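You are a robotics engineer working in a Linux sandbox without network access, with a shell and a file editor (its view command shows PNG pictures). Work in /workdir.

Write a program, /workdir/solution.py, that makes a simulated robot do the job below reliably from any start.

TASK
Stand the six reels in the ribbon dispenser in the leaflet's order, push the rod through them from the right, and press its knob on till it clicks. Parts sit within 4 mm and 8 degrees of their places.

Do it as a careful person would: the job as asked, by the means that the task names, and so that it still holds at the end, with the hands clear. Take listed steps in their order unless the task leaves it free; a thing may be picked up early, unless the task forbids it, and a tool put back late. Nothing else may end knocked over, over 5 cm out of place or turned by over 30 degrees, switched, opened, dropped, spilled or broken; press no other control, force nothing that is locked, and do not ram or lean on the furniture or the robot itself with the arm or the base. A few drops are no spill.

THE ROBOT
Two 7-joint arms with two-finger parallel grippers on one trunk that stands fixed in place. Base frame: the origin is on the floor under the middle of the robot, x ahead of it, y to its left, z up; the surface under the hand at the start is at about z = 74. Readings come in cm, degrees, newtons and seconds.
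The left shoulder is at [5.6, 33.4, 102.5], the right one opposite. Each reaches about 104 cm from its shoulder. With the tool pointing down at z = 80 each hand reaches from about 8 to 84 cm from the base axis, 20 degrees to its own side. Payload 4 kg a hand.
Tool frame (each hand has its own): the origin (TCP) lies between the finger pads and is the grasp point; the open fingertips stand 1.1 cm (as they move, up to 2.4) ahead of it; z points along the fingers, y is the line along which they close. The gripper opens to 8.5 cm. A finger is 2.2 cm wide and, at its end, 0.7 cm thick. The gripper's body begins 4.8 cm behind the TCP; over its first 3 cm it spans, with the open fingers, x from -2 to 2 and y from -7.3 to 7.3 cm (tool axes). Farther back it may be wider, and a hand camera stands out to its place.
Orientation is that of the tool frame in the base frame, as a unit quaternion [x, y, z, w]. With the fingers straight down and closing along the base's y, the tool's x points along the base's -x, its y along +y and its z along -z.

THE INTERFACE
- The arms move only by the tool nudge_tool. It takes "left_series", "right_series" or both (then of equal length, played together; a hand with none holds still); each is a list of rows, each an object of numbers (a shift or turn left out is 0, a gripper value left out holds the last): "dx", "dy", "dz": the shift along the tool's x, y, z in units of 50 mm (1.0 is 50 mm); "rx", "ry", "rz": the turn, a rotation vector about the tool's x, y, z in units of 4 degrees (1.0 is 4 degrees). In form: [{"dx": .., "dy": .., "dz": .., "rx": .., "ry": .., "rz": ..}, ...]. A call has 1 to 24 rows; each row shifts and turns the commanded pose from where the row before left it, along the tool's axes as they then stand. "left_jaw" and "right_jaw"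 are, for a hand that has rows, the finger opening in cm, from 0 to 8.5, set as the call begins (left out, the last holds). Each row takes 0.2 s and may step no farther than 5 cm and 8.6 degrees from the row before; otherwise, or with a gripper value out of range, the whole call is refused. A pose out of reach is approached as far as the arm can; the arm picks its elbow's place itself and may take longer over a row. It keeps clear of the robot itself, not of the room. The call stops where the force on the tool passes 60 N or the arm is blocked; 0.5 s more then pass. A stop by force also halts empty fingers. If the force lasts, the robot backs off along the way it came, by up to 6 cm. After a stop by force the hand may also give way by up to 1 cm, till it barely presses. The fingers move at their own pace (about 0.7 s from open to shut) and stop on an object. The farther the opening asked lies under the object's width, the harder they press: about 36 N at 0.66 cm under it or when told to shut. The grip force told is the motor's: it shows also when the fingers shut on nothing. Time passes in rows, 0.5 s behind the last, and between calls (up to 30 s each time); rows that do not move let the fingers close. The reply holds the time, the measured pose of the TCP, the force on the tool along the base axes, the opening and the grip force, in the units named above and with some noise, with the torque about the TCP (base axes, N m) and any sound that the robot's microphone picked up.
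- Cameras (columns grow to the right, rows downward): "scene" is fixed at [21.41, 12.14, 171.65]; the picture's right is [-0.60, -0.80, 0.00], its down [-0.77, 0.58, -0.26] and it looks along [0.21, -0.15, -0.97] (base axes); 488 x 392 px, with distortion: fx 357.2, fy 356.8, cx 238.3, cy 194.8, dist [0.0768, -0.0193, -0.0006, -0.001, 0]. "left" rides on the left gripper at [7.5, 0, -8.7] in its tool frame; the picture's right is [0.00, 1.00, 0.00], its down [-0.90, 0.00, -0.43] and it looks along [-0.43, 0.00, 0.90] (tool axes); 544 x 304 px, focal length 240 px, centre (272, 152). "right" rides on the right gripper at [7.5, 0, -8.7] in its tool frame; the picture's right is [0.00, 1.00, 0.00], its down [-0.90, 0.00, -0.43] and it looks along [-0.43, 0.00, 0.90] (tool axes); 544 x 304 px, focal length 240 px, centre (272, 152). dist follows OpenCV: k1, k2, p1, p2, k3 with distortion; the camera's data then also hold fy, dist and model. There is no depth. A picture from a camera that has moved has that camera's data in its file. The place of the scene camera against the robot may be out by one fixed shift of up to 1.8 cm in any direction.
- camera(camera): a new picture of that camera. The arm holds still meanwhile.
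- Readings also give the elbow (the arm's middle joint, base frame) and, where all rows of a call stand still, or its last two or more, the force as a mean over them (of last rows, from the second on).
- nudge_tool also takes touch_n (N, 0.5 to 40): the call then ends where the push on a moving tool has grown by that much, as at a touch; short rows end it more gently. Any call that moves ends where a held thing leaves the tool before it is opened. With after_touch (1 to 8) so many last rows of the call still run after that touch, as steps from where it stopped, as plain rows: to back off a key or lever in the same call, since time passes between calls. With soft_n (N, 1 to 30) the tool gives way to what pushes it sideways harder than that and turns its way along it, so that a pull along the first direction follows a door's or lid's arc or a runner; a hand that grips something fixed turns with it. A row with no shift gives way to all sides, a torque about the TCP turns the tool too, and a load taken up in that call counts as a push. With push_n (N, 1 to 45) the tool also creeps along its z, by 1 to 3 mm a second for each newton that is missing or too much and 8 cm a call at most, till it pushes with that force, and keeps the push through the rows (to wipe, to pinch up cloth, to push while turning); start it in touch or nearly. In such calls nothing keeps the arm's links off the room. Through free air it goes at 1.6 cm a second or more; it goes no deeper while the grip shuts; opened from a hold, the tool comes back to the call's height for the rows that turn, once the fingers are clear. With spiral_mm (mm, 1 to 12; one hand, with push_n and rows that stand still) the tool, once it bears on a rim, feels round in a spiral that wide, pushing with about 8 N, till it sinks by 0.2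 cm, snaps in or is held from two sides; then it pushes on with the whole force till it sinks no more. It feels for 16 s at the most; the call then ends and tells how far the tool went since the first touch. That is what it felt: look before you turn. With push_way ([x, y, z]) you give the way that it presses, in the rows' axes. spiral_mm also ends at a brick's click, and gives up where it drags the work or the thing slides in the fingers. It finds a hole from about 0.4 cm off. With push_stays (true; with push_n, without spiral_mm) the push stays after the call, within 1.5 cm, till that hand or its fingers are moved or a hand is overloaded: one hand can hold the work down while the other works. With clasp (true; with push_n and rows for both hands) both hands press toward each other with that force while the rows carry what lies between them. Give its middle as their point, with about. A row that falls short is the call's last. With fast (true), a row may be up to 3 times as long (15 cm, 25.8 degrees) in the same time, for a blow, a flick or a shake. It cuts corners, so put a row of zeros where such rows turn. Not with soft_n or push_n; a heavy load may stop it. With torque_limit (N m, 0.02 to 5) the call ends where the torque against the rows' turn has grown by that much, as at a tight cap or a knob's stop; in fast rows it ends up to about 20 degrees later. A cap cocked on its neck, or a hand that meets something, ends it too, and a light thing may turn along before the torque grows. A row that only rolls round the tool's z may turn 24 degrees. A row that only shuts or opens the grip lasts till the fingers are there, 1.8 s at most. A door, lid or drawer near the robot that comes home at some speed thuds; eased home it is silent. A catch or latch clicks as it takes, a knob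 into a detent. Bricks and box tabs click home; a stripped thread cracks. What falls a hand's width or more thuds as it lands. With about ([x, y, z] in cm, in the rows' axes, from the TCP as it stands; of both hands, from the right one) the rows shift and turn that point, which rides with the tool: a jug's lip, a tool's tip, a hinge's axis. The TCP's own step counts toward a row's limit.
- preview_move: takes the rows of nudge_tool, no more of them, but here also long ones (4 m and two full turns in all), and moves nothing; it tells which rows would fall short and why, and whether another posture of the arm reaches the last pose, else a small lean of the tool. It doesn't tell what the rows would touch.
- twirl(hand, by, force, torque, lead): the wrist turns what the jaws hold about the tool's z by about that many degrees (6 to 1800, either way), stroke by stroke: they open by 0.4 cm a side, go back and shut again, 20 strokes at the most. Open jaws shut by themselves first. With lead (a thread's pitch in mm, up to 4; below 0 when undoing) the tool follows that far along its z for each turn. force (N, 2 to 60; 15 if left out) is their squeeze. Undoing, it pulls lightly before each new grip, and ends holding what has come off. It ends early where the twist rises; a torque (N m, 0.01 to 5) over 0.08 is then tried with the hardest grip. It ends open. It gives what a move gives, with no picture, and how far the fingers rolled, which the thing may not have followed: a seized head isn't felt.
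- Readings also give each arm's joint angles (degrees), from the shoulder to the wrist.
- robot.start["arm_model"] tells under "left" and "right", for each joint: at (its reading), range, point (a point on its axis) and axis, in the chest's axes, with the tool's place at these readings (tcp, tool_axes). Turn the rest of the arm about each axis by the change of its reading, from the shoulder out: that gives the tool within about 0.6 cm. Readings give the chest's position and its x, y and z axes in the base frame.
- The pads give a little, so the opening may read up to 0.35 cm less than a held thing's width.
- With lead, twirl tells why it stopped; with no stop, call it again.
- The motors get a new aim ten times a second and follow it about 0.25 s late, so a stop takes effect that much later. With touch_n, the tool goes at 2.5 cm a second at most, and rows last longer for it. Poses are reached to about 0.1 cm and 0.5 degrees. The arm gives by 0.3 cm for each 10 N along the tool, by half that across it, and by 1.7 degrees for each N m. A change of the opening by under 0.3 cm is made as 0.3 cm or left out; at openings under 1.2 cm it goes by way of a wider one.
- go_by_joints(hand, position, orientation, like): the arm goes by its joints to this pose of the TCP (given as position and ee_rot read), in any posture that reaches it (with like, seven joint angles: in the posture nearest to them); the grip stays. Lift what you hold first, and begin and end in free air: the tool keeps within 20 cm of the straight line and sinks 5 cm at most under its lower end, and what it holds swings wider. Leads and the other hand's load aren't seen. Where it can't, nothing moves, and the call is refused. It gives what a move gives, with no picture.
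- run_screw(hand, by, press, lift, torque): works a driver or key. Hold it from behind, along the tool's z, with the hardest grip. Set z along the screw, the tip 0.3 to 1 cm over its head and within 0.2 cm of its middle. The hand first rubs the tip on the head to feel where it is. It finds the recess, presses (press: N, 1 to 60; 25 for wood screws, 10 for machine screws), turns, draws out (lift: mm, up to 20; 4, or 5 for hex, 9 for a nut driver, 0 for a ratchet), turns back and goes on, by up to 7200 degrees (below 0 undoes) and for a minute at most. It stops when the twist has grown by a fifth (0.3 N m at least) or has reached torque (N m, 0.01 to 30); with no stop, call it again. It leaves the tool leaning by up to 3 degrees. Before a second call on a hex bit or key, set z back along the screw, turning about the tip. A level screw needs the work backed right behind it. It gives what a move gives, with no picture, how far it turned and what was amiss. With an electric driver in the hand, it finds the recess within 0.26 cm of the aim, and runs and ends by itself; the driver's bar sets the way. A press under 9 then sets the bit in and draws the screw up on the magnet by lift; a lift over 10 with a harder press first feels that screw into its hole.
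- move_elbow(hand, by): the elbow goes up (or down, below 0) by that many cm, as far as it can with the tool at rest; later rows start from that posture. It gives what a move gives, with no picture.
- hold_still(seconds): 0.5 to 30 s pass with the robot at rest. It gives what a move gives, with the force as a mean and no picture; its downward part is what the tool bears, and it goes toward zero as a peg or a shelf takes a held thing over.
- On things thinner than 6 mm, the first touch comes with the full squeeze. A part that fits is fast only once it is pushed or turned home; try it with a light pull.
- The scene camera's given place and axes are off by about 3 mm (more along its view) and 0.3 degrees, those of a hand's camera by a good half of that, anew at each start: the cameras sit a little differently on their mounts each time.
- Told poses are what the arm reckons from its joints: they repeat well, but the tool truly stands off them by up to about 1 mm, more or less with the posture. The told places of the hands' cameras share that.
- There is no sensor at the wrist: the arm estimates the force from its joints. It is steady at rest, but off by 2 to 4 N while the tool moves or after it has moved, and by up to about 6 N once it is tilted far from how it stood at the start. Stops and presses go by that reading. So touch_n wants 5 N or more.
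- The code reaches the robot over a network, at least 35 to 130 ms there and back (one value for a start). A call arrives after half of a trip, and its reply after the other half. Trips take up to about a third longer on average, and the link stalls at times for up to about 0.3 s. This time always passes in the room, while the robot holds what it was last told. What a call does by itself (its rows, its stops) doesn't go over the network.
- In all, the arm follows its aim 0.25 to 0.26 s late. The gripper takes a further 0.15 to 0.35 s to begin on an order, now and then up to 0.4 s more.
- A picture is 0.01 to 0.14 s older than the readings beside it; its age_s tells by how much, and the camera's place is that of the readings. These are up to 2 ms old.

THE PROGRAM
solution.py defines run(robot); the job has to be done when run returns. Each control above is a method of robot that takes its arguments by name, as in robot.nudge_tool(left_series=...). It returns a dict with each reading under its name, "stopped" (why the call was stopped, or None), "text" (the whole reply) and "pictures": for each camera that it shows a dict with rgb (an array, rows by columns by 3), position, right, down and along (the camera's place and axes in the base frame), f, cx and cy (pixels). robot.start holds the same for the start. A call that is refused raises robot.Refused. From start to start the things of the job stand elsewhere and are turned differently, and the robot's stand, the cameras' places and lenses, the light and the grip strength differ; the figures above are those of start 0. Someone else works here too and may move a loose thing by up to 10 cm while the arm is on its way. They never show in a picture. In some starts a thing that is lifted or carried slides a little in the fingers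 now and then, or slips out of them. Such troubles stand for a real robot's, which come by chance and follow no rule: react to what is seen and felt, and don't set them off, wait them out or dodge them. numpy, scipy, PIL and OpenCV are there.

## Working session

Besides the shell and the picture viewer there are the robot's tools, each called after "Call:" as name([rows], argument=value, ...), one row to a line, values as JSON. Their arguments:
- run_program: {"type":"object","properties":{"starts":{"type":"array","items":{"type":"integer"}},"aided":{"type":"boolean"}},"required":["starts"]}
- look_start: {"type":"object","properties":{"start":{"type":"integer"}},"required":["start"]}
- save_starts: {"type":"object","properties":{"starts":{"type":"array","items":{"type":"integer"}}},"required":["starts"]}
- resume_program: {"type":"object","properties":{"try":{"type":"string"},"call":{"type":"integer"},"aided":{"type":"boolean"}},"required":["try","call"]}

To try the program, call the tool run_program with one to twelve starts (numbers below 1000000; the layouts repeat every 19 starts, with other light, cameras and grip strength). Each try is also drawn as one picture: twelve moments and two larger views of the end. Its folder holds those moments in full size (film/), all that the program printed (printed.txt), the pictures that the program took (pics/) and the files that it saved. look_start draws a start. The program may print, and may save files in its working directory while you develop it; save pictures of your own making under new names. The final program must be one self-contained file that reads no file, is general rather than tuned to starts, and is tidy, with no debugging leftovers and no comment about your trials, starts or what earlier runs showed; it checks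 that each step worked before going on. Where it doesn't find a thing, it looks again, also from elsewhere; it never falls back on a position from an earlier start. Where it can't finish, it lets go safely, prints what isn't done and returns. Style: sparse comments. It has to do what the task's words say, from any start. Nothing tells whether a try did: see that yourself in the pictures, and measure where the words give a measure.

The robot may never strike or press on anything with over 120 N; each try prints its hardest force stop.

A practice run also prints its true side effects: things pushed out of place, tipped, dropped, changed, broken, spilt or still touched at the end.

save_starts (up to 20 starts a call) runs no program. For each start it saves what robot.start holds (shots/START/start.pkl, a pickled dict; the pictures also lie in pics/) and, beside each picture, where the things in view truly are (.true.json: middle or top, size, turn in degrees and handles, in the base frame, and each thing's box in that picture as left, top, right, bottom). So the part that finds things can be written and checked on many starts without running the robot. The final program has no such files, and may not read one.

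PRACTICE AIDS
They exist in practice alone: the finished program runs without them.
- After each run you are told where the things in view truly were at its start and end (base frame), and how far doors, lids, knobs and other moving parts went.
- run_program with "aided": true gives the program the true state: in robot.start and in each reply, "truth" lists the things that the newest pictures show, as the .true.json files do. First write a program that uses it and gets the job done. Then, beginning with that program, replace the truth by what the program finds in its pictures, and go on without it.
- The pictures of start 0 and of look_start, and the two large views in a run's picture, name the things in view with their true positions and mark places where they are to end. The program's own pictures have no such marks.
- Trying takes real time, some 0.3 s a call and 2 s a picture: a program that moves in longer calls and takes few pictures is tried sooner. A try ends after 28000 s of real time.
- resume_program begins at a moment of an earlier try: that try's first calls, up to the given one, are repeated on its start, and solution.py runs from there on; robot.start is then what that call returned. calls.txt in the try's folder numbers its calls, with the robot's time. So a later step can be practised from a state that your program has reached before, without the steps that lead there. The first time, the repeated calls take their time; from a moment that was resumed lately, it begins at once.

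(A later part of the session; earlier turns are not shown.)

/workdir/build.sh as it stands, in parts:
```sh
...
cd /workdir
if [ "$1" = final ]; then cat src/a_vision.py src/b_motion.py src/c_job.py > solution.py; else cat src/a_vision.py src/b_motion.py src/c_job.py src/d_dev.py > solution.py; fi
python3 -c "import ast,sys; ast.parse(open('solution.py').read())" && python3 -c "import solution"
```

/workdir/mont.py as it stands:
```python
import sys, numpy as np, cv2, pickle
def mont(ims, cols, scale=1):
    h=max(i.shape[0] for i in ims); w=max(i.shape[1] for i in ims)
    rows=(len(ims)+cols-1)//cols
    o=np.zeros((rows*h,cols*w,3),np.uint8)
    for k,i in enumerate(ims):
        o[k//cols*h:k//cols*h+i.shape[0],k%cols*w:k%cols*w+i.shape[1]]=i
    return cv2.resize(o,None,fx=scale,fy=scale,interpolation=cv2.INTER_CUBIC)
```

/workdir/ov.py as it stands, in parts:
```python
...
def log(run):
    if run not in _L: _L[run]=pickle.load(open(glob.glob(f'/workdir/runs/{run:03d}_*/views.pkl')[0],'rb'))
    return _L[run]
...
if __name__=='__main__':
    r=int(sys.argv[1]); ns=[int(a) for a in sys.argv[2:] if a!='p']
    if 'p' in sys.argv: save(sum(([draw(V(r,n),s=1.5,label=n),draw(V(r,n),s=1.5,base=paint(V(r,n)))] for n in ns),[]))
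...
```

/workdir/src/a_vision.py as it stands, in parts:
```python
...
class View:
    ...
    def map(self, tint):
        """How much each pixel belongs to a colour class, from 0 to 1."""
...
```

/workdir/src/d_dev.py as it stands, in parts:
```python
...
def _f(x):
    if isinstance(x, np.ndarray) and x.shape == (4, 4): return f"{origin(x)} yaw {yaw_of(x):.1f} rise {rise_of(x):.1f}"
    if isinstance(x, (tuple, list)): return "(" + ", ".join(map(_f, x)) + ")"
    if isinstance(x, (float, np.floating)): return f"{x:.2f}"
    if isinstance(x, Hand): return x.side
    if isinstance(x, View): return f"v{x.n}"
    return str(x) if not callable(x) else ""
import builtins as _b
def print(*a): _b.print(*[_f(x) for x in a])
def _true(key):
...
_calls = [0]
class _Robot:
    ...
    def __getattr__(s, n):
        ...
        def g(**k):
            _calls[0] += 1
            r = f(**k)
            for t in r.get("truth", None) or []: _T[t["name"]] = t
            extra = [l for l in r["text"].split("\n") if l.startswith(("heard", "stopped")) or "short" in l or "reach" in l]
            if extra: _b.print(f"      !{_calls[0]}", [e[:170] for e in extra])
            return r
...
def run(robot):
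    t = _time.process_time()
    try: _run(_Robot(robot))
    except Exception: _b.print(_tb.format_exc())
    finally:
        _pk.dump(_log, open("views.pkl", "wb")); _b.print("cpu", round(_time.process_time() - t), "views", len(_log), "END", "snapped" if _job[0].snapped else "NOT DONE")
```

View /workdir/pics/m1.png

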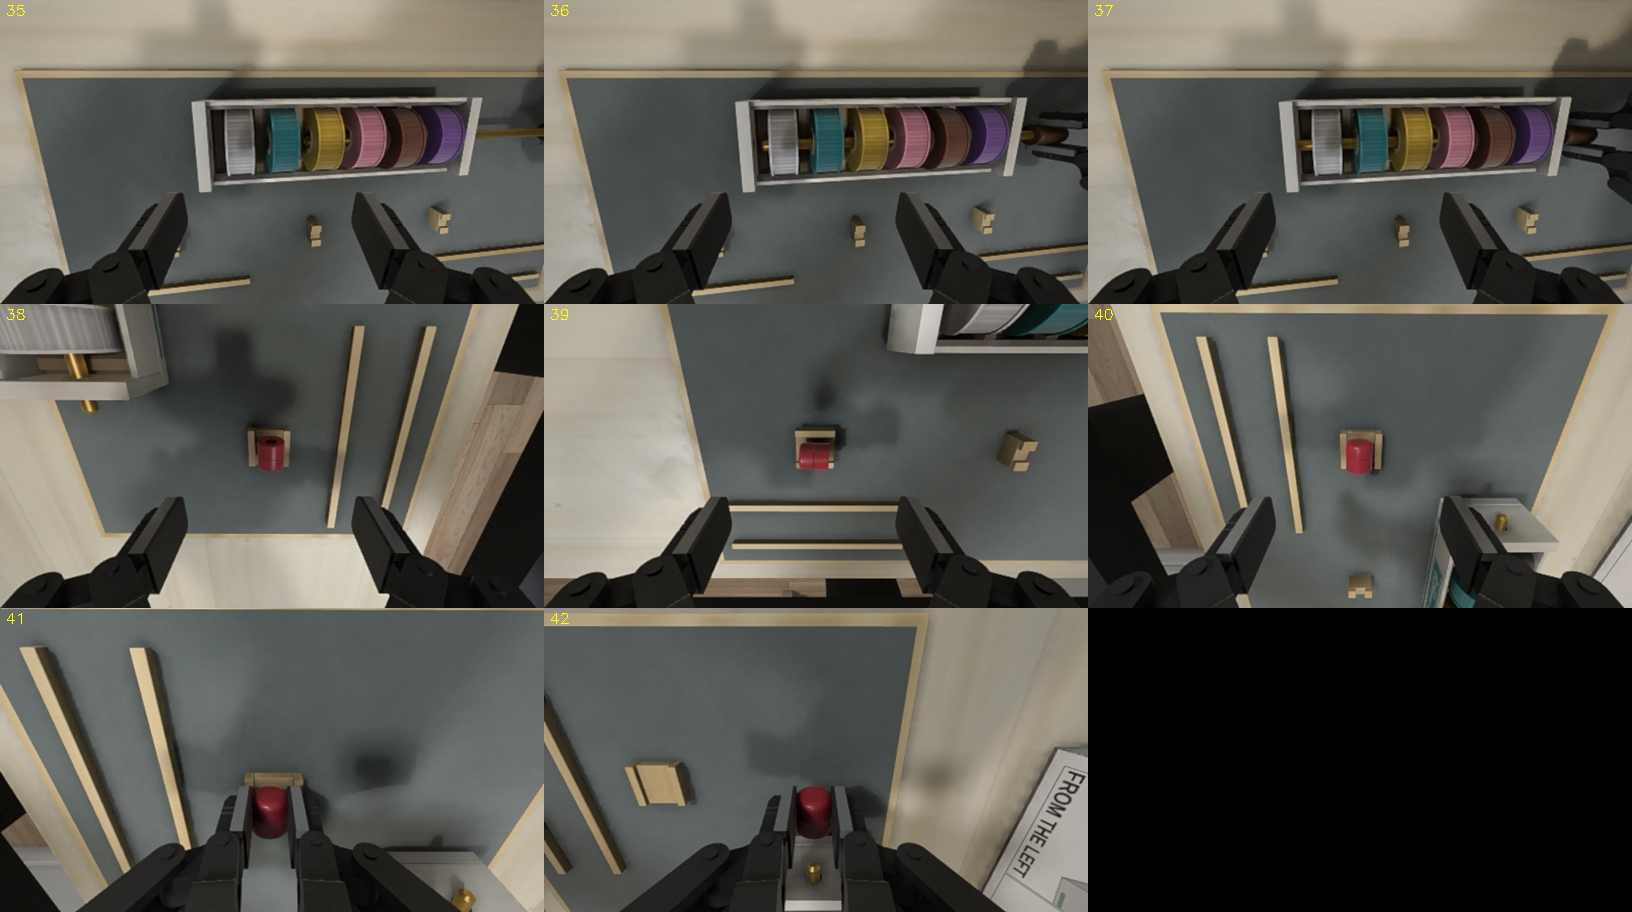

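Call:
run_program(starts=[1,2,3,4,5,6], aided=true)

```text
start 1: the program ran to its end; ended at 146 s after 86 calls; force stops 0; side effects: none; picture: runs/014_start1/film.png
truly, at the start (base frame, cm): ribbon dispenser middle [51.8, -5.6, 77.3], turned 88.0 degrees; white tulle reel middle [32.1, -27.3, 77.3], turned 2.0 degrees; teal tulle reel middle [30.9, 17.5, 77.3], turned 2.0 degrees; yellow satin reel middle [32.2, -32.5, 77.3], turned 2.0 degrees; pink lace reel middle [31.1, 7.1, 77.3], turned 2.0 degrees; brown velvet reel middle [31.9, -22.1, 77.3], turned 2.0 degrees; purple satin reel middle [31.0, 12.3, 77.3], turned 2.0 degrees; dispenser rod middle [39.4, -11.7, 76.6], turned -178.0 degrees; rod knob middle [38.7, 12.8, 76.2], turned 161.0 degrees; reel project board middle [40.9, -7.2, 75.3], turned -88.0 degrees; dispenser leaflet middle [74.3, 3.0, 87.3], turned -96.0 degrees
truly, at the end (base frame, cm): ribbon dispenser middle [51.0, -5.6, 77.3], turned -89.0 degrees; white tulle reel middle [50.9, 2.9, 78.5], turned 1.0 degrees; teal tulle reel middle [30.9, 17.5, 77.3], turned 2.0 degrees; yellow satin reel middle [32.2, -32.5, 77.3], turned 2.0 degrees; pink lace reel middle [31.1, 7.1, 77.3], turned 2.0 degrees; brown velvet reel middle [31.9, -22.1, 77.3], turned 2.0 degrees; purple satin reel middle [31.0, 12.3, 77.3], turned 2.0 degrees; dispenser rod middle [39.4, -11.7, 76.6], turned -178.0 degrees; rod knob middle [38.7, 12.8, 76.2], turned 161.0 degrees; reel project board middle [40.9, -7.2, 75.3], turned -88.0 degrees; dispenser leaflet middle [74.3, 3.0, 87.3], turned -96.0 degrees
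 1.7 rise 0.1 TRUE [39.4, -11.7, 76.6] -178.0 90
[37] straighten
   follow_dispenser (v11) ([51.06 -5.62 78.45] yaw 1.5 rise 0.0, 0.66) TRUE [51.0, -5.6, 77.3] -89.0 0
[39] stand_reel 0
[39] search right white
   spot v12 white None TRUE [50.9, 2.9, 78.5] 1.0 90
   spot v13 white None TRUE [50.9, 2.9, 78.5] 1.0 90
   spot v14 white None TRUE [50.9, 2.9, 78.5] 1.0 90
   spot v15 white None TRUE [50.9, 2.9, 78.5] 1.0 90
   spot v16 white None TRUE [50.9, 2.9, 78.5] 1.0 90
Trouble: can't find the white
[49] let_go
[51] search_dispenser right
   find_dispenser (v17) ([51.16 -5.59 78.45] yaw 1.5 rise 0.0, 0.66) TRUE [51.0, -5.6, 77.3] -89.0 0
   spot v17 white None TRUE [50.9, 2.9, 78.5] 1.0 90
   spot v17 brown [ 32.17 -22.06  77.25] yaw 2.3 rise -0.0 TRUE [31.9, -22.1, 77.3] 2.0 90
   spot v17 pink [31.25  7.23 77.25] yaw 6.1 rise -0.0 TRUE [31.1, 7.1, 77.3] 2.0 90
   spot v17 purple [31.11 12.44 77.25] yaw 7.2 rise -0.0 TRUE [31.0, 12.3, 77.3] 2.0 90
   spot v17 teal [30.95 17.55 77.25] yaw 3.2 rise 0.0 TRUE [30.9, 17.5, 77.3] 2.0 90
   spot v17 yellow [ 32.44 -32.41  77.25] yaw -0.2 rise -0.0 TRUE [32.2, -32.5, 77.3] 2.0 90
   spot v17 knob [38.81 13.06 75.65] yaw 89.5 rise 90.0 TRUE [38.7, 12.8, 76.2] 161.0 93
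   spot v17 rod [39.23  2.34 75.57] yaw 1.6 rise 0.0 TRUE [39.4, -11.7, 76.6] -178.0 90
[53] straighten
   follow_dispenser (v18) ([51.1  -5.61 78.45] yaw 1.5 rise 0.0, 0.73) TRUE [51.0, -5.6, 77.3] -89.0 0
[55] stand_reel 0
[55] search right white
   spot v19 white None TRUE [50.9, 2.9, 78.5] 1.0 90
   spot v20 white None TRUE [50.9, 2.9, 78.5] 1.0 90
   spot v21 white [26.5  32.95 76.65] yaw -81.8 rise -0.0 TRUE [50.9, 2.9, 78.5] 1.0 90
   spot v22 white None TRUE [50.9, 2.9, 78.5] 1.0 90
[64] search left white
   spot v23 white [25.49 29.62 76.65] yaw -93.6 rise -0.0 TRUE [50.9, 2.9, 78.5] 1.0 90
   spot v24 white None TRUE [50.9, 2.9, 78.5] 1.0 90
[68] search left white
   spot v25 white [25.63 29.96 76.65] yaw -94.6 rise -0.0 TRUE [50.9, 2.9, 78.5] 1.0 90
   spot v26 white [38.    4.51 77.25] yaw -93.9 rise 0.0 TRUE [50.9, 2.9, 78.5] 1.0 90
   spot v27 white None TRUE [50.9, 2.9, 78.5] 1.0 90
[74] search left white
   spot v28 white None TRUE [50.9, 2.9, 78.5] 1.0 90
   spot v29 white None TRUE [50.9, 2.9, 78.5] 1.0 90
   spot v30 white None TRUE [50.9, 2.9, 78.5] 1.0 90
   spot v31 white None TRUE [50.9, 2.9, 78.5] 1.0 90
   spot v32 white None TRUE [50.9, 2.9, 78.5] 1.0 90
Trouble: can't find the white
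[84] let_go
cpu 10 views 33 END NOT DONE

start 2: the program ran to its end; ended at 370 s after 206 calls; force stops 0; side effects: none; picture: runs/014_start2/film.png
truly, at the start (base frame, cm): ribbon dispenser middle [49.3, -11.3, 77.3], turned 90.0 degrees; white tulle reel middle [34.3, -32.0, 77.3], turned -1.0 degrees; teal tulle reel middle [35.2, 12.8, 77.3], turned -1.0 degrees; yellow satin reel middle [34.3, -37.2, 77.3], turned -1.0 degrees; pink lace reel middle [35.0, 2.4, 77.3], turned -1.0 degrees; brown velvet reel middle [34.4, -26.8, 77.3], turned -1.0 degrees; purple satin reel middle [35.1, 7.6, 77.3], turned -1.0 degrees; dispenser rod middle [42.4, -16.7, 76.6], turned 179.0 degrees; rod knob middle [42.8, 7.7, 76.2], turned 159.0 degrees; dispenser leaflet middle [72.8, -13.1, 87.3], turned -90.0 degrees; reel project board middle [44.1, -12.4, 75.3], turned -91.0 degrees
truly, at the end (base frame, cm): ribbon dispenser middle [50.5, -11.4, 77.3], turned -91.0 degrees; white tulle reel middle [50.8, -2.8, 78.4], turned -1.0 degrees; teal tulle reel middle [50.8, -6.2, 78.4], turned -1.0 degrees; yellow satin reel middle [50.4, -9.7, 78.5], turned 179.0 degrees; pink lace reel middle [50.4, -13.0, 78.5], turned 179.0 degrees; brown velvet reel middle [50.2, -16.6, 78.5], turned 179.0 degrees; purple satin reel middle [50.2, -19.9, 78.5], turned 179.0 degrees; dispenser rod middle [50.5, -12.5, 78.4], turned 179.0 degrees; rod knob middle [50.7, 1.5, 78.4], turned 179.0 degrees
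ight purple
   follow_dispenser (v25) ([ 50.49 -11.27  78.47] yaw -1.5 rise -0.0, 0.79) TRUE [50.4, -11.3, 77.3] -91.0 0
   in hand [-0.15 -0.03  0.25] 0.80
   follow_dispenser (v26) ([ 50.45 -11.3   78.47] yaw -1.4 rise -0.0, 0.79) TRUE [50.4, -11.3, 77.3] -91.0 0
   stands [-0.16 -0.02 -0.  ] (0.16, 0.83) 0.83 1.00
[117] thread_rod
[117] take_rod
   spot v27 rod [42.74 -2.81 76.25] yaw -0.9 rise -0.3 TRUE [42.4, -16.7, 76.6] 179.0 90
   rod [42.65 -2.7  76.47] -0.90 -0.18 0.79
[122] take right rod
   follow_dispenser (v29) ([ 50.52 -11.26  78.47] yaw -1.6 rise -0.0, 0.78) TRUE [50.4, -11.3, 77.3] -91.0 0
   follow_dispenser (v30, v31) ([ 50.5  -11.25  78.47] yaw -1.5 rise -0.0, 0.73) TRUE [50.4, -11.3, 77.3] -91.0 0
   rod to dispenser [  0.06 -14.2   -0.02] -0.23 0.13 0.96 change [0.07 0.02 0.07]
   aimed 7 [  0.02 -12.47  -0.01] 0.12 0.29
   follow_dispenser (v32, v33) ([ 50.49 -11.23  78.47] yaw -1.5 rise -0.0, 0.73) TRUE [50.4, -11.3, 77.3] -91.0 0
   rod to dispenser [ -0.07 -12.46  -0.02] 0.35 0.21 0.91 change [-0.11  0.04 -0.02]
   aimed 7 [ -0.02 -12.49   0.03] 0.36 0.13
   follow_dispenser (v34) ([ 50.93 -11.29  78.47] yaw -1.5 rise -0.0, 0.62) TRUE [50.4, -11.3, 77.3] -91.0 0
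   fed -10.70 True 0.45 [ -0.42 -10.65  -0.01] 0.21 0.05
   follow_dispenser (v35) ([ 50.84 -11.29  78.47] yaw -1.5 rise -0.0, 0.67) TRUE [50.4, -11.3, 77.3] -91.0 0
   fed -4 True 0.10 [-0.33 -4.    0.03] 0.24 0.05
   follow_dispenser (v36) ([ 50.83 -11.29  78.47] yaw -1.5 rise -0.0, 0.68) TRUE [50.4, -11.3, 77.3] -91.0 0
   fed 3 True 0.01 [-0.4   2.96  0.01] 0.37 0.13
   follow_dispenser (v37) ([ 50.52 -11.28  78.47] yaw -1.3 rise -0.0, 0.69) TRUE [50.5, -11.3, 77.3] -91.0 0
   fed 10.20 True 0.35 [-0.04 10.21  0.02] 0.04 0.05
   follow_dispenser (v38) ([ 50.52 -11.28  78.47] yaw -1.3 rise -0.0, 0.67) TRUE [50.5, -11.3, 77.3] -91.0 0
   fed 11.90 True 0.01 [-0.05 11.92  0.02] 0.02 0.05
[172] press_knob
[172] take_knob
   spot v39 knob [42.8   8.02 75.57] yaw -3.3 rise -0.0 TRUE [42.8, 7.7, 76.2] 159.0 93
   knob [42.79  7.73 76.27] -0.94 -4.15 0.89
[178] take left knob
   knob in hand [-0. -0.  0.] 0.00
   knob in hand [0. 0. 0.] 0.00
   dispenser from the end [-0.09 -0.01 -0.05] 0.00
   knob on 0 0 True [-0.13 13.1  -0.04] (-2.90, 3.10, 0.20)
   press (-3.30, 6.90, 0.90) ()
   press (-3.80, 10.80, 2.30) ()
   press (-3.60, 13.20, 2.70) ()
   press (-2.90, 16.20, 3.40) ()
      !197 ['heard: snap']
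   press (-3.90, 19.00, 5.00) (heard: snap)
cpu 11 views 44 END snapped

start 3: the program ran to its end; ended at 323 s after 178 calls; force stops 0; side effects: none; picture: runs/014_start3/film.png
truly, at the start (base frame, cm): ribbon dispenser middle [46.7, -5.3, 77.3], turned 75.0 degrees; white tulle reel middle [27.0, -29.3, 77.3], turned -1.0 degrees; teal tulle reel middle [27.7, 15.5, 77.3], turned -1.0 degrees; yellow satin reel middle [27.0, -34.5, 77.3], turned -1.0 degrees; pink lace reel middle [27.5, 5.1, 77.3], turned -1.0 degrees; brown velvet reel middle [27.1, -24.1, 77.3], turned -1.0 degrees; purple satin reel middle [27.6, 10.3, 77.3], turned -1.0 degrees; dispenser rod middle [35.0, -14.0, 76.6], turned 179.0 degrees; rod knob middle [35.3, 10.5, 76.2], turned 159.0 degrees; reel project board middle [36.7, -9.6, 75.3], turned -91.0 degrees; dispenser leaflet middle [67.8, -19.9, 87.3], turned -93.0 degrees
truly, at the end (base frame, cm): ribbon dispenser middle [46.7, -5.5, 77.3], turned -91.0 degrees; white tulle reel middle [47.1, 2.9, 78.5], turned -1.0 degrees; teal tulle reel middle [46.9, -0.4, 78.5], turned -3.0 degrees; yellow satin reel middle [46.7, -3.8, 78.5], turned 179.0 degrees; pink lace reel middle [46.8, -7.2, 78.5], turned -1.0 degrees; brown velvet reel middle [46.7, -10.7, 78.5], turned -1.0 degrees; purple satin reel middle [46.6, -14.0, 78.5], turned -1.0 degrees; dispenser rod middle [46.7, -6.7, 78.4], turned 179.0 degrees; rod knob middle [46.9, 7.3, 78.4], turned 179.0 degrees
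UE [27.6, 10.3, 77.3] -1.0 90
[88] take right purple
   follow_dispenser (v23) ([46.77 -5.45 78.5 ] yaw -1.2 rise -0.0, 0.80) TRUE [46.7, -5.4, 77.3] -91.0 0
   in hand [-0.04 -0.    0.13] 0.74
   follow_dispenser (v24) ([46.75 -5.46 78.5 ] yaw -1.1 rise -0.0, 0.79) TRUE [46.7, -5.4, 77.3] -91.0 0
   stands [-0.01 -0.01 -0.  ] (0.01, 0.50) 0.87 1.00
[99] thread_rod
[99] take_rod
   spot v25 rod [35.57 -0.23 75.6 ] yaw -0.8 rise -0.0 TRUE [35.0, -14.0, 76.6] 179.0 90
   rod [35.27 -0.01 76.46] -0.88 -0.19 0.84
[104] take right rod
   follow_dispenser (v27) ([46.76 -5.46 78.5 ] yaw -1.3 rise -0.0, 0.74) TRUE [46.7, -5.4, 77.3] -91.0 0
   follow_dispenser (v28, v29) ([46.73 -5.47 78.5 ] yaw -1.3 rise -0.0, 0.75) TRUE [46.7, -5.4, 77.3] -91.0 0
   rod to dispenser [  0.1  -14.11  -0.16] 0.07 -0.03 0.93 change [-0.13  0.05  0.01]
   aimed 0 [ -0.01 -12.66  -0.02] 0.17 -0.02
   follow_dispenser (v30, v31) ([46.74 -5.47 78.5 ] yaw -1.3 rise -0.0, 0.74) TRUE [46.7, -5.4, 77.3] -91.0 0
   rod to dispenser [  0.08 -12.6   -0.01] 0.02 -0.17 0.92 change [0.09 0.06 0.01]
   aimed 7 [  0.04 -12.49   0.01] 0.03 0.24
   follow_dispenser (v32) ([46.89 -5.49 78.5 ] yaw -1.4 rise -0.0, 0.70) TRUE [46.7, -5.4, 77.3] -91.0 0
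   fed -10.70 True 0.17 [ -0.02 -10.68  -0.05] 0.10 0.16
   follow_dispenser (v33) ([46.72 -5.47 78.5 ] yaw -1.3 rise -0.0, 0.71) TRUE [46.7, -5.4, 77.3] -91.0 0
   fed -4 True 0.18 [ 0.03 -4.03  0.02] 0.05 0.16
   follow_dispenser (v34) ([46.73 -5.48 78.5 ] yaw -1.3 rise -0.0, 0.71) TRUE [46.7, -5.4, 77.3] -91.0 0
   fed 3 True 0.01 [-0.01  2.9   0.05] 0.05 0.16
   follow_dispenser (v35) ([46.71 -5.47 78.5 ] yaw -1.3 rise -0.0, 0.71) TRUE [46.7, -5.4, 77.3] -91.0 0
   fed 10.20 True 0.02 [-0.1  10.26  0.  ] 0.05 0.24
   follow_dispenser (v36) ([46.71 -5.47 78.5 ] yaw -1.3 rise -0.0, 0.71) TRUE [46.7, -5.4, 77.3] -91.0 0
   fed 11.90 True 0.00 [-0.09 11.88  0.  ] 0.06 0.24
[149] press_knob
[149] take_knob
   spot v37 knob [35.25 10.7  75.6 ] yaw -0.2 rise -0.0 TRUE [35.3, 10.5, 76.2] 159.0 93
   knob [35.29 10.44 76.28] -1.06 -1.99 0.75
[155] take left knob
   knob in hand [ 0.  0. -0.] 0.00
   knob in hand [ 0. -0.  0.] 0.00
   dispenser from the end [-0.03  0.02 -0.04] 0.00
   knob on 0 0 True [-0.02 13.11 -0.01] (0.40, 0.50, -0.80)
   press (0.10, 1.70, -1.10) ()
   press (-0.40, 7.70, 0.20) ()
   press (0.60, 10.30, 0.30) ()
   press (0.80, 13.80, 1.80) ()
      !169 ['heard: snap']
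   press (0.60, 16.70, 2.40) (heard: snap)
cpu 8 views 42 END snapped

start 4: the program ran to its end; ended at 289 s after 168 calls; force stops 0; side effects: none; picture: runs/014_start4/film.png
truly, at the start (base frame, cm): ribbon dispenser middle [48.4, -22.6, 77.3], turned -90.0 degrees; white tulle reel middle [28.2, -35.4, 77.3], turned -2.0 degrees; teal tulle reel middle [30.1, 9.4, 77.3], turned -2.0 degrees; yellow satin reel middle [28.0, -40.6, 77.3], turned -2.0 degrees; pink lace reel middle [29.7, -1.0, 77.3], turned -2.0 degrees; brown velvet reel middle [28.5, -30.2, 77.3], turned -2.0 degrees; purple satin reel middle [29.9, 4.2, 77.3], turned -2.0 degrees; dispenser rod middle [36.7, -20.3, 76.6], turned 178.0 degrees; rod knob middle [37.6, 4.1, 76.2], turned 157.0 degrees; dispenser leaflet middle [67.4, -25.7, 87.3], turned -89.0 degrees; reel project board middle [38.4, -16.0, 75.3], turned -92.0 degrees
truly, at the end (base frame, cm): ribbon dispenser middle [48.4, -22.7, 77.3], turned -90.0 degrees; white tulle reel middle [48.5, -14.1, 78.4], turned 0.0 degrees; teal tulle reel middle [48.5, -17.6, 78.4], turned 0.0 degrees; yellow satin reel middle [48.5, -20.9, 78.5], turned 0.0 degrees; pink lace reel middle [48.5, -24.3, 78.4], turned 0.0 degrees; brown velvet reel middle [48.2, -27.7, 78.5], turned -180.0 degrees; purple satin reel middle [48.5, -31.2, 78.4], turned 0.0 degrees; dispenser rod middle [48.3, -23.9, 78.4], turned -180.0 degrees; rod knob middle [48.3, -9.8, 78.4], turned -180.0 degrees
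.2, 77.3] -2.0 90
[76] take right purple
   follow_dispenser (v22) ([ 48.33 -22.6   78.42] yaw 0.1 rise 0.0, 0.73) TRUE [48.4, -22.6, 77.3] -90.0 0
   in hand [-0.09 -0.02  0.11] 0.62
   follow_dispenser (v23) ([ 48.36 -22.62  78.42] yaw 0.1 rise 0.0, 0.69) TRUE [48.4, -22.6, 77.3] -90.0 0
   stands [ 0.08 -0.02 -0.  ] (0.08, 0.37) 0.75 1.00
[87] thread_rod
[87] take_rod
   spot v24 rod [37.69 -6.62 75.26] yaw -2.5 rise -0.3 TRUE [36.7, -20.3, 76.6] 178.0 90
   rod [37.24 -6.34 76.47] -2.39 -0.07 0.81
[92] take right rod
   follow_dispenser (v26) ([ 48.39 -22.66  78.42] yaw 0.1 rise 0.0, 0.66) TRUE [48.3, -22.6, 77.3] -90.0 0
   follow_dispenser (v27, v28) ([ 48.36 -22.68  78.42] yaw 0.1 rise 0.0, 0.73) TRUE [48.3, -22.6, 77.3] -90.0 0
   rod to dispenser [ -0.05 -14.14   0.12] -0.02 0.35 0.91 change [0.07 0.06 0.1 ]
   aimed 7 [ -0.01 -12.49   0.01] -0.10 0.02
   follow_dispenser (v29, v30) ([ 48.36 -22.7   78.42] yaw 0.1 rise 0.0, 0.74) TRUE [48.3, -22.6, 77.3] -90.0 0
   rod to dispenser [ -0.1  -12.49  -0.02] 0.10 0.00 0.87 change [-0.1  -0.02 -0.03]
   aimed 0 [  0.01 -12.46  -0.03] 0.10 0.00
   follow_dispenser (v31) ([ 48.45 -22.71  78.42] yaw 0.1 rise 0.0, 0.65) TRUE [48.3, -22.6, 77.3] -90.0 0
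   fed -10.70 True 0.10 [ -0.13 -10.67   0.  ] 0.06 0.08
   follow_dispenser (v32) ([ 48.42 -22.67  78.42] yaw 0.1 rise 0.0, 0.72) TRUE [48.4, -22.6, 77.3] -90.0 0
   fed -4 True 0.06 [-0.08 -4.08  0.04] 0.07 0.08
   follow_dispenser (v33) ([ 48.41 -22.67  78.42] yaw 0.1 rise 0.0, 0.73) TRUE [48.4, -22.6, 77.3] -90.0 0
   fed 3 True 0.00 [-0.09  3.08  0.02] 0.07 0.00
   follow_dispenser (v34) ([ 48.41 -22.66  78.42] yaw 0.2 rise -0.0, 0.73) TRUE [48.4, -22.6, 77.3] -90.0 0
   fed 10.20 True 0.01 [-0.09 10.22 -0.04] 0.06 0.00
   follow_dispenser (v35) ([ 48.41 -22.67  78.42] yaw 0.1 rise -0.0, 0.74) TRUE [48.4, -22.6, 77.3] -90.0 0
   fed 11.90 True 0.00 [-0.07 11.9   0.02] 0.07 0.08
[135] press_knob
[135] take_knob
   spot v36 knob [37.62  4.32 75.52] yaw -2.1 rise -0.0 TRUE [37.6, 4.1, 76.2] 157.0 93
   knob [37.6   4.07 76.19] -2.20 -2.11 0.66
[141] take left knob
   knob in hand [0. 0. 0.] 0.00
   knob in hand [0. 0. 0.] 0.00
   dispenser from the end [-0.05 -0.03  0.  ] 0.00
   knob on 0 0 True [-0.04 13.13 -0.01] (1.40, 0.90, -0.80)
   press (1.70, 3.80, -1.20) ()
   press (0.90, 8.60, 0.50) ()
   press (1.50, 11.00, 1.20) ()
   press (0.70, 13.90, 0.60) ()
      !159 ['heard: snap']
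   press (0.60, 15.20, 2.40) (heard: snap)
cpu 9 views 41 END snapped

start 5: the program ran to its end; ended at 110 s after 48 calls; force stops 0; side effects: none; picture: runs/014_start5/film.png
truly, at the start (base frame, cm): ribbon dispenser middle [48.7, 6.2, 77.3], turned 94.0 degrees; white tulle reel middle [28.7, -24.1, 77.3], turned -2.0 degrees; teal tulle reel middle [30.0, 20.7, 77.3], turned -2.0 degrees; yellow satin reel middle [28.6, -29.3, 77.3], turned -2.0 degrees; pink lace reel middle [29.7, 10.3, 77.3], turned -2.0 degrees; brown velvet reel middle [28.8, -18.9, 77.3], turned -2.0 degrees; purple satin reel middle [29.8, 15.5, 77.3], turned -2.0 degrees; dispenser rod middle [36.9, -8.9, 76.6], turned 178.0 degrees; rod knob middle [37.5, 15.5, 76.2], turned 158.0 degrees; reel project board middle [38.6, -4.6, 75.3], turned -92.0 degrees; dispenser leaflet middle [70.2, -8.8, 87.3], turned -101.0 degrees
truly, at the end (base frame, cm): ribbon dispenser middle [48.8, 5.9, 77.3], turned -92.0 degrees; white tulle reel middle [28.7, -24.1, 77.3], turned -2.0 degrees; teal tulle reel middle [30.0, 20.7, 77.3], turned -2.0 degrees; yellow satin reel middle [28.6, -29.3, 77.3], turned -2.0 degrees; pink lace reel middle [29.7, 10.3, 77.3], turned -2.0 degrees; brown velvet reel middle [28.8, -18.9, 77.3], turned -2.0 degrees; purple satin reel middle [29.8, 15.5, 77.3], turned -2.0 degrees; dispenser rod middle [36.9, -8.9, 76.6], turned 178.0 degrees; rod knob middle [37.5, 15.5, 76.2], turned 158.0 degrees; reel project board middle [38.6, -4.6, 75.3], turned -92.0 degrees; dispenser leaflet middle [70.2, -8.8, 87.3], turned -101.0 degrees
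-29.43  77.19] yaw 0.1 rise -0.0 TRUE [28.6, -29.3, 77.3] -2.0 90
   spot v7 knob [37.51 15.81 75.59] yaw 83.8 rise 90.0 TRUE [37.5, 15.5, 76.2] 158.0 93
   spot v7 rod [37.36  5.07 75.49] yaw -1.6 rise 0.0 TRUE [36.9, -8.9, 76.6] 178.0 90
[29] straighten
   follow_dispenser (v8) ([48.82  5.94 78.39] yaw -1.7 rise 0.0, 0.65) TRUE [48.8, 5.9, 77.3] -92.0 0
[31] stand_reel 0
      !33 ['left hand out of reach, approached as far as the arm can: row 12 (row 12: joint 6, 7 at its end (1 is at the shoulder); short by 0.9 cm and 0.0 degrees)']
      !34 ['left hand out of reach, approached as far as the arm can: row 1 (row 1: joint 6, 7 at its end (1 is at the shoulder); short by 3.5 cm and 0.0 degrees)']
      !35 ['left hand out of reach, approached as far as the arm can: row 1 (row 1: joint 6, 7 at its end (1 is at the shoulder); short by 3.5 cm and 0.0 degrees)']
Trouble: the left hand can't reach [ 29. -24.  87.]
[35] let_go
[37] search_dispenser right
   find_dispenser (v9) ([48.71  5.88 78.39] yaw -1.8 rise 0.0, 0.63) TRUE [48.8, 5.9, 77.3] -92.0 0
   spot v9 white [ 28.47 -24.24  77.19] yaw -6.3 rise -0.0 TRUE [28.7, -24.1, 77.3] -2.0 90
   spot v9 brown [ 28.9  -19.11  77.19] yaw -3.2 rise 0.0 TRUE [28.8, -18.9, 77.3] -2.0 90
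   spot v9 pink [29.58 10.37 77.19] yaw 1.8 rise -0.0 TRUE [29.7, 10.3, 77.3] -2.0 90
   spot v9 purple [29.73 15.58 77.19] yaw 0.7 rise -0.0 TRUE [29.8, 15.5, 77.3] -2.0 90
   spot v9 teal [29.88 20.58 77.19] yaw -2.3 rise 0.0 TRUE [30.0, 20.7, 77.3] -2.0 90
   spot v9 yellow [ 28.63 -29.47  77.19] yaw 0.2 rise -0.0 TRUE [28.6, -29.3, 77.3] -2.0 90
   spot v9 knob [37.51 15.85 75.59] yaw 84.4 rise 90.0 TRUE [37.5, 15.5, 76.2] 158.0 93
   spot v9 rod [37.45  4.68 76.5 ] yaw -1.9 rise 0.0 TRUE [36.9, -8.9, 76.6] 178.0 90
[40] straighten
   follow_dispenser (v10) ([48.88  5.9  78.39] yaw -1.7 rise 0.0, 0.65) TRUE [48.8, 5.9, 77.3] -92.0 0
[42] stand_reel 0
      !44 ['left hand out of reach, approached as far as the arm can: row 12 (row 12: joint 6, 7 at its end (1 is at the shoulder); short by 0.9 cm and 0.0 degrees)']
      !45 ['left hand out of reach, approached as far as the arm can: row 1 (row 1: joint 6, 7 at its end (1 is at the shoulder); short by 3.5 cm and 0.0 degrees)']
      !46 ['left hand out of reach, approached as far as the arm can: row 1 (row 1: joint 6, 7 at its end (1 is at the shoulder); short by 3.5 cm and 0.0 degrees)']
Trouble: the left hand can't reach [ 28. -24.  87.]
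[46] let_go
cpu 9 views 11 END NOT DONE

start 6: the program ran to its end; ended at 309 s after 177 calls; force stops 0; side effects: none; picture: runs/014_start6/film.png
truly, at the start (base frame, cm): ribbon dispenser middle [56.2, -6.8, 77.3], turned 78.0 degrees; white tulle reel middle [39.8, -24.0, 77.3], turned 0.0 degrees; teal tulle reel middle [39.4, 20.8, 77.3], turned 0.0 degrees; yellow satin reel middle [39.8, -29.2, 77.3], turned 0.0 degrees; pink lace reel middle [39.5, 10.4, 77.3], turned 0.0 degrees; brown velvet reel middle [39.7, -18.8, 77.3], turned 0.0 degrees; purple satin reel middle [39.4, 15.6, 77.3], turned 0.0 degrees; dispenser rod middle [47.4, -8.5, 76.6], turned -180.0 degrees; rod knob middle [47.2, 15.9, 76.2], turned 160.0 degrees; reel project board middle [49.0, -4.1, 75.3], turned -90.0 degrees; dispenser leaflet middle [81.3, -3.6, 87.3], turned -78.0 degrees
truly, at the end (base frame, cm): ribbon dispenser middle [56.2, -6.9, 77.3], turned -89.0 degrees; white tulle reel middle [56.3, 1.6, 78.4], turned 1.0 degrees; teal tulle reel middle [56.3, -1.7, 78.5], turned 0.0 degrees; yellow satin reel middle [56.3, -5.2, 78.5], turned 0.0 degrees; pink lace reel middle [56.3, -8.6, 78.5], turned 0.0 degrees; brown velvet reel middle [56.1, -12.1, 78.5], turned -179.0 degrees; purple satin reel middle [56.4, -15.4, 78.5], turned 1.0 degrees; dispenser rod middle [56.2, -8.1, 78.4], turned -180.0 degrees; rod knob middle [56.1, 5.9, 78.4], turned -180.0 degrees
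 0.0 TRUE [39.4, 15.6, 77.3] 0.0 90
[89] take right purple
   follow_dispenser (v23) ([56.13 -6.89 78.45] yaw 0.4 rise -0.0, 0.80) TRUE [56.2, -6.9, 77.3] -90.0 0
   in hand [-0.2   0.    0.26] 0.80
   follow_dispenser (v24) ([56.11 -6.88 78.45] yaw 0.3 rise -0.0, 0.84) TRUE [56.2, -6.9, 77.3] -90.0 0
   stands [ 0.08 -0.02 -0.  ] (0.08, 0.14) 0.68 1.00
[100] thread_rod
[100] take_rod
   spot v25 rod [47.36  5.43 76.33] yaw 0.4 rise -0.3 TRUE [47.4, -8.5, 76.6] -180.0 90
   rod [47.29  5.49 76.51] 0.49 -0.16 0.87
[105] take right rod
   follow_dispenser (v27) ([56.16 -6.85 78.45] yaw 0.2 rise -0.0, 0.79) TRUE [56.2, -6.9, 77.3] -90.0 0
   follow_dispenser (v28, v29) ([56.23 -6.84 78.45] yaw 0.3 rise -0.0, 0.78) TRUE [56.2, -6.9, 77.3] -90.0 0
   rod to dispenser [  0.09 -14.21  -0.25] -0.38 -0.13 0.96 change [ 0.18  0.03 -0.17]
   aimed 7 [ -0.04 -12.54  -0.01] 0.27 0.12
   follow_dispenser (v30, v31) ([56.24 -6.84 78.45] yaw 0.3 rise -0.0, 0.79) TRUE [56.2, -6.9, 77.3] -90.0 0
   rod to dispenser [ -0.09 -12.5   -0.04] 0.39 0.02 0.93 change [-0.04  0.03 -0.03]
   aimed 1 [ -0.   -12.51  -0.03] -0.11 -0.06
   follow_dispenser (v32) ([56.27 -6.85 78.45] yaw 0.1 rise -0.0, 0.77) TRUE [56.2, -6.9, 77.3] -90.0 0
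   fed -10.70 True 0.08 [ -0.02 -10.68  -0.04] 0.13 -0.06
   follow_dispenser (v33) ([56.15 -6.89 78.45] yaw 0.3 rise -0.0, 0.72) TRUE [56.2, -6.9, 77.3] -90.0 0
   fed -4 True 0.16 [ 0.1  -3.91  0.04] -0.04 -0.06
   follow_dispenser (v34) ([56.15 -6.88 78.45] yaw 0.3 rise -0.0, 0.72) TRUE [56.2, -6.9, 77.3] -90.0 0
   fed 3 True 0.01 [ 0.09  3.04 -0.01] -0.03 -0.06
   follow_dispenser (v35) ([56.14 -6.88 78.45] yaw 0.4 rise -0.0, 0.68) TRUE [56.2, -6.9, 77.4] -90.0 0
   fed 10.20 True 0.05 [ 0.14 10.17  0.01] -0.19 -0.22
   follow_dispenser (v36) ([56.15 -6.87 78.45] yaw 0.6 rise -0.0, 0.70) TRUE [56.2, -6.9, 77.4] -90.0 0
   fed 11.90 True 0.05 [ 0.23 11.86  0.06] -0.39 -0.14
[148] press_knob
[148] take_knob
   spot v37 knob [47.19 16.09 75.55] yaw 0.7 rise 0.0 TRUE [47.2, 15.9, 76.2] 160.0 93
   knob [47.17 15.91 76.08] 0.29 -2.73 0.92
[154] take left knob
   knob in hand [ 0.  0. -0.] 0.00
   knob in hand [0. 0. 0.] 0.00
   dispenser from the end [ 0.05  0.06 -0.08] 0.00
   knob on 0 0 True [ 0.06 13.06 -0.11] (0.20, 1.10, 1.00)
   press (1.90, 3.20, 1.60) ()
   press (0.50, 7.20, 2.40) ()
   press (0.90, 9.00, 1.80) ()
   press (0.10, 10.20, 0.30) ()
      !168 ['heard: snap']
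   press (-1.10, 14.70, 2.90) (heard: snap)
cpu 8 views 42 END snapped
```

```bash
cd /workdir; python3 - <<'E'
s=open('src/d_dev.py').read()
s=s.replace('def print(*a): _b.print(*[_f(x) for x in a])','''_out = []
def print(*a):
    line = " ".join(_f(x) for x in a); _out.append(line)
    if not line.startswith((" ", "[")): _b.print(f"{_calls[0]}:", line)''')
s=s.replace('''if extra: _b.print(f"      !{_calls[0]}", [e[:170] for e in extra])''','''if extra: _out.append(f"      !{_calls[0]} {[e[:190] for e in extra]}")''')
s=s.replace('''_pk.dump(_log, open("views.pkl", "wb"));''','''_pk.dump(_log, open("views.pkl", "wb")); open("log.txt", "w").write("\\n".join(_out) + "\\n");''')
open('src/d_dev.py','w').write(s)
s=open('ov.py').read()
s=s.replace('''glob.glob(f'/workdir/runs/{run:03d}_*/views.pkl')[0]''','''glob.glob(f'/workdir/runs/{run:03d}_*/views.pkl' if isinstance(run,int) else '/workdir/runs/%03d_start%d/views.pkl'%tuple(map(int,run.split('.'))))[0]''')
s=s.replace("r=int(sys.argv[1])","r=sys.argv[1]; r=r if '.' in r else int(r)")
open('ov.py','w').write(s)
E
sed -n 14,32p runs/014_start1/printed.txt | cut -c1-190; grep -n "!\|Trouble" runs/014_start[23456]/printed.txt | grep -v snap | cut -c1-260; python3 ov.py 14.1 p 7 8 9
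```

```text
   spot v4 rod [39.2   2.3  76.55] yaw 1.5 rise 0.0 TRUE [39.4, -11.7, 76.6] -178.0 90
[7] straighten
   follow_dispenser (v5) ([51.81 -5.64 78.45] yaw 178.1 rise 0.0, 0.76) TRUE [51.8, -5.6, 77.3] 88.0 0
[9] take right dispenser
   follow_dispenser (v6) ([51.07 -5.62 78.45] yaw 1.5 rise 0.0, 0.65) TRUE [51.0, -5.6, 77.3] -89.0 0
[20] stand_reel 0
   spot v7 white [ 32.08 -27.27  77.25] yaw 1.3 rise -0.0 TRUE [32.1, -27.3, 77.3] 2.0 90
[22] take right white
   follow_dispenser (v8) ([51.09 -5.6  78.45] yaw 1.4 rise 0.0, 0.86) TRUE [51.0, -5.6, 77.3] -89.0 0
   in hand [-0.37 -0.01  0.51] 0.54
   follow_dispenser (v9) ([51.07 -5.62 78.45] yaw 1.4 rise -0.0, 0.82) TRUE [51.0, -5.6, 77.3] -89.0 0
   stands [0.1  0.01 0.  ] (0.10, 0.37) 0.81 0.62
Trouble: the white reel doesn't stand in its slot
[33] let_go
[35] search_dispenser right
   find_dispenser (v10) ([51.13 -5.58 78.45] yaw 1.5 rise 0.0, 0.71) TRUE [51.0, -5.6, 77.3] -89.0 0
   spot v10 white None TRUE [50.9, 2.9, 78.5] 1.0 90
   spot v10 brown [ 32.19 -22.07  77.25] yaw 2.9 rise 0.0 TRUE [31.9, -22.1, 77.3] 2.0 90
   spot v10 pink [31.18  7.24 77.25] yaw 4.4 rise -0.0 TRUE [31.1, 7.1, 77.3] 2.0 90
runs/014_start2/printed.txt:18:      !14 ['stopped in row 6 (right hand): the held thing left the tool; the commanded pose is now the measured one']
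runs/014_start2/printed.txt:19:Trouble: the right hand was stopped: stopped in row 6 (right hand): the held thing left the tool; the commanded pose is now the measured one
runs/014_start2/printed.txt:21:      !18 ["stopped in row 2 (right hand): the force on the tool changed by as much as was asked; the commanded pose now lies on the row's line, as far along as the tool got"]
runs/014_start3/printed.txt:36:      !50 ['right hand out of reach, approached as far as the arm can: row 5 (row 5: joint 4 at its end (1 is at the shoulder); short by 0.9 cm and 0.0 degrees)']
runs/014_start5/printed.txt:20:      !22 ['left hand out of reach, approached as far as the arm can: row 12 (row 12: joint 6, 7 at its end (1 is at the shoulder); short by 1.2 cm and 0.0 degrees)']
runs/014_start5/printed.txt:21:      !23 ['left hand out of reach, approached as far as the arm can: row 1 (row 1: joint 6, 7 at its end (1 is at the shoulder); short by 3.6 cm and 0.0 degrees)']
runs/014_start5/printed.txt:22:      !24 ['left hand out of reach, approached as far as the arm can: row 1 (row 1: joint 6, 7 at its end (1 is at the shoulder); short by 3.6 cm and 0.0 degrees)']
runs/014_start5/printed.txt:23:Trouble: the left hand can't reach [ 29. -24.  87.]
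runs/014_start5/printed.txt:38:      !33 ['left hand out of reach, approached as far as the arm can: row 12 (row 12: joint 6, 7 at its end (1 is at the shoulder); short by 0.9 cm and 0.0 degrees)']
runs/014_start5/printed.txt:39:      !34 ['left hand out of reach, approached as far as the arm can: row 1 (row 1: joint 6, 7 at its end (1 is at the shoulder); short by 3.5 cm and 0.0 degrees)']
runs/014_start5/printed.txt:40:      !35 ['left hand out of reach, approached as far as the arm can: row 1 (row 1: joint 6, 7 at its end (1 is at the shoulder); short by 3.5 cm and 0.0 degrees)']
runs/014_start5/printed.txt:41:Trouble: the left hand can't reach [ 29. -24.  87.]
runs/014_start5/printed.txt:56:      !44 ['left hand out of reach, approached as far as the arm can: row 12 (row 12: joint 6, 7 at its end (1 is at the shoulder); short by 0.9 cm and 0.0 degrees)']
runs/014_start5/printed.txt:57:      !45 ['left hand out of reach, approached as far as the arm can: row 1 (row 1: joint 6, 7 at its end (1 is at the shoulder); short by 3.5 cm and 0.0 degrees)']
runs/014_start5/printed.txt:58:      !46 ['left hand out of reach, approached as far as the arm can: row 1 (row 1: joint 6, 7 at its end (1 is at the shoulder); short by 3.5 cm and 0.0 degrees)']
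runs/014_start5/printed.txt:59:Trouble: the left hand can't reach [ 28. -24.  87.]
```

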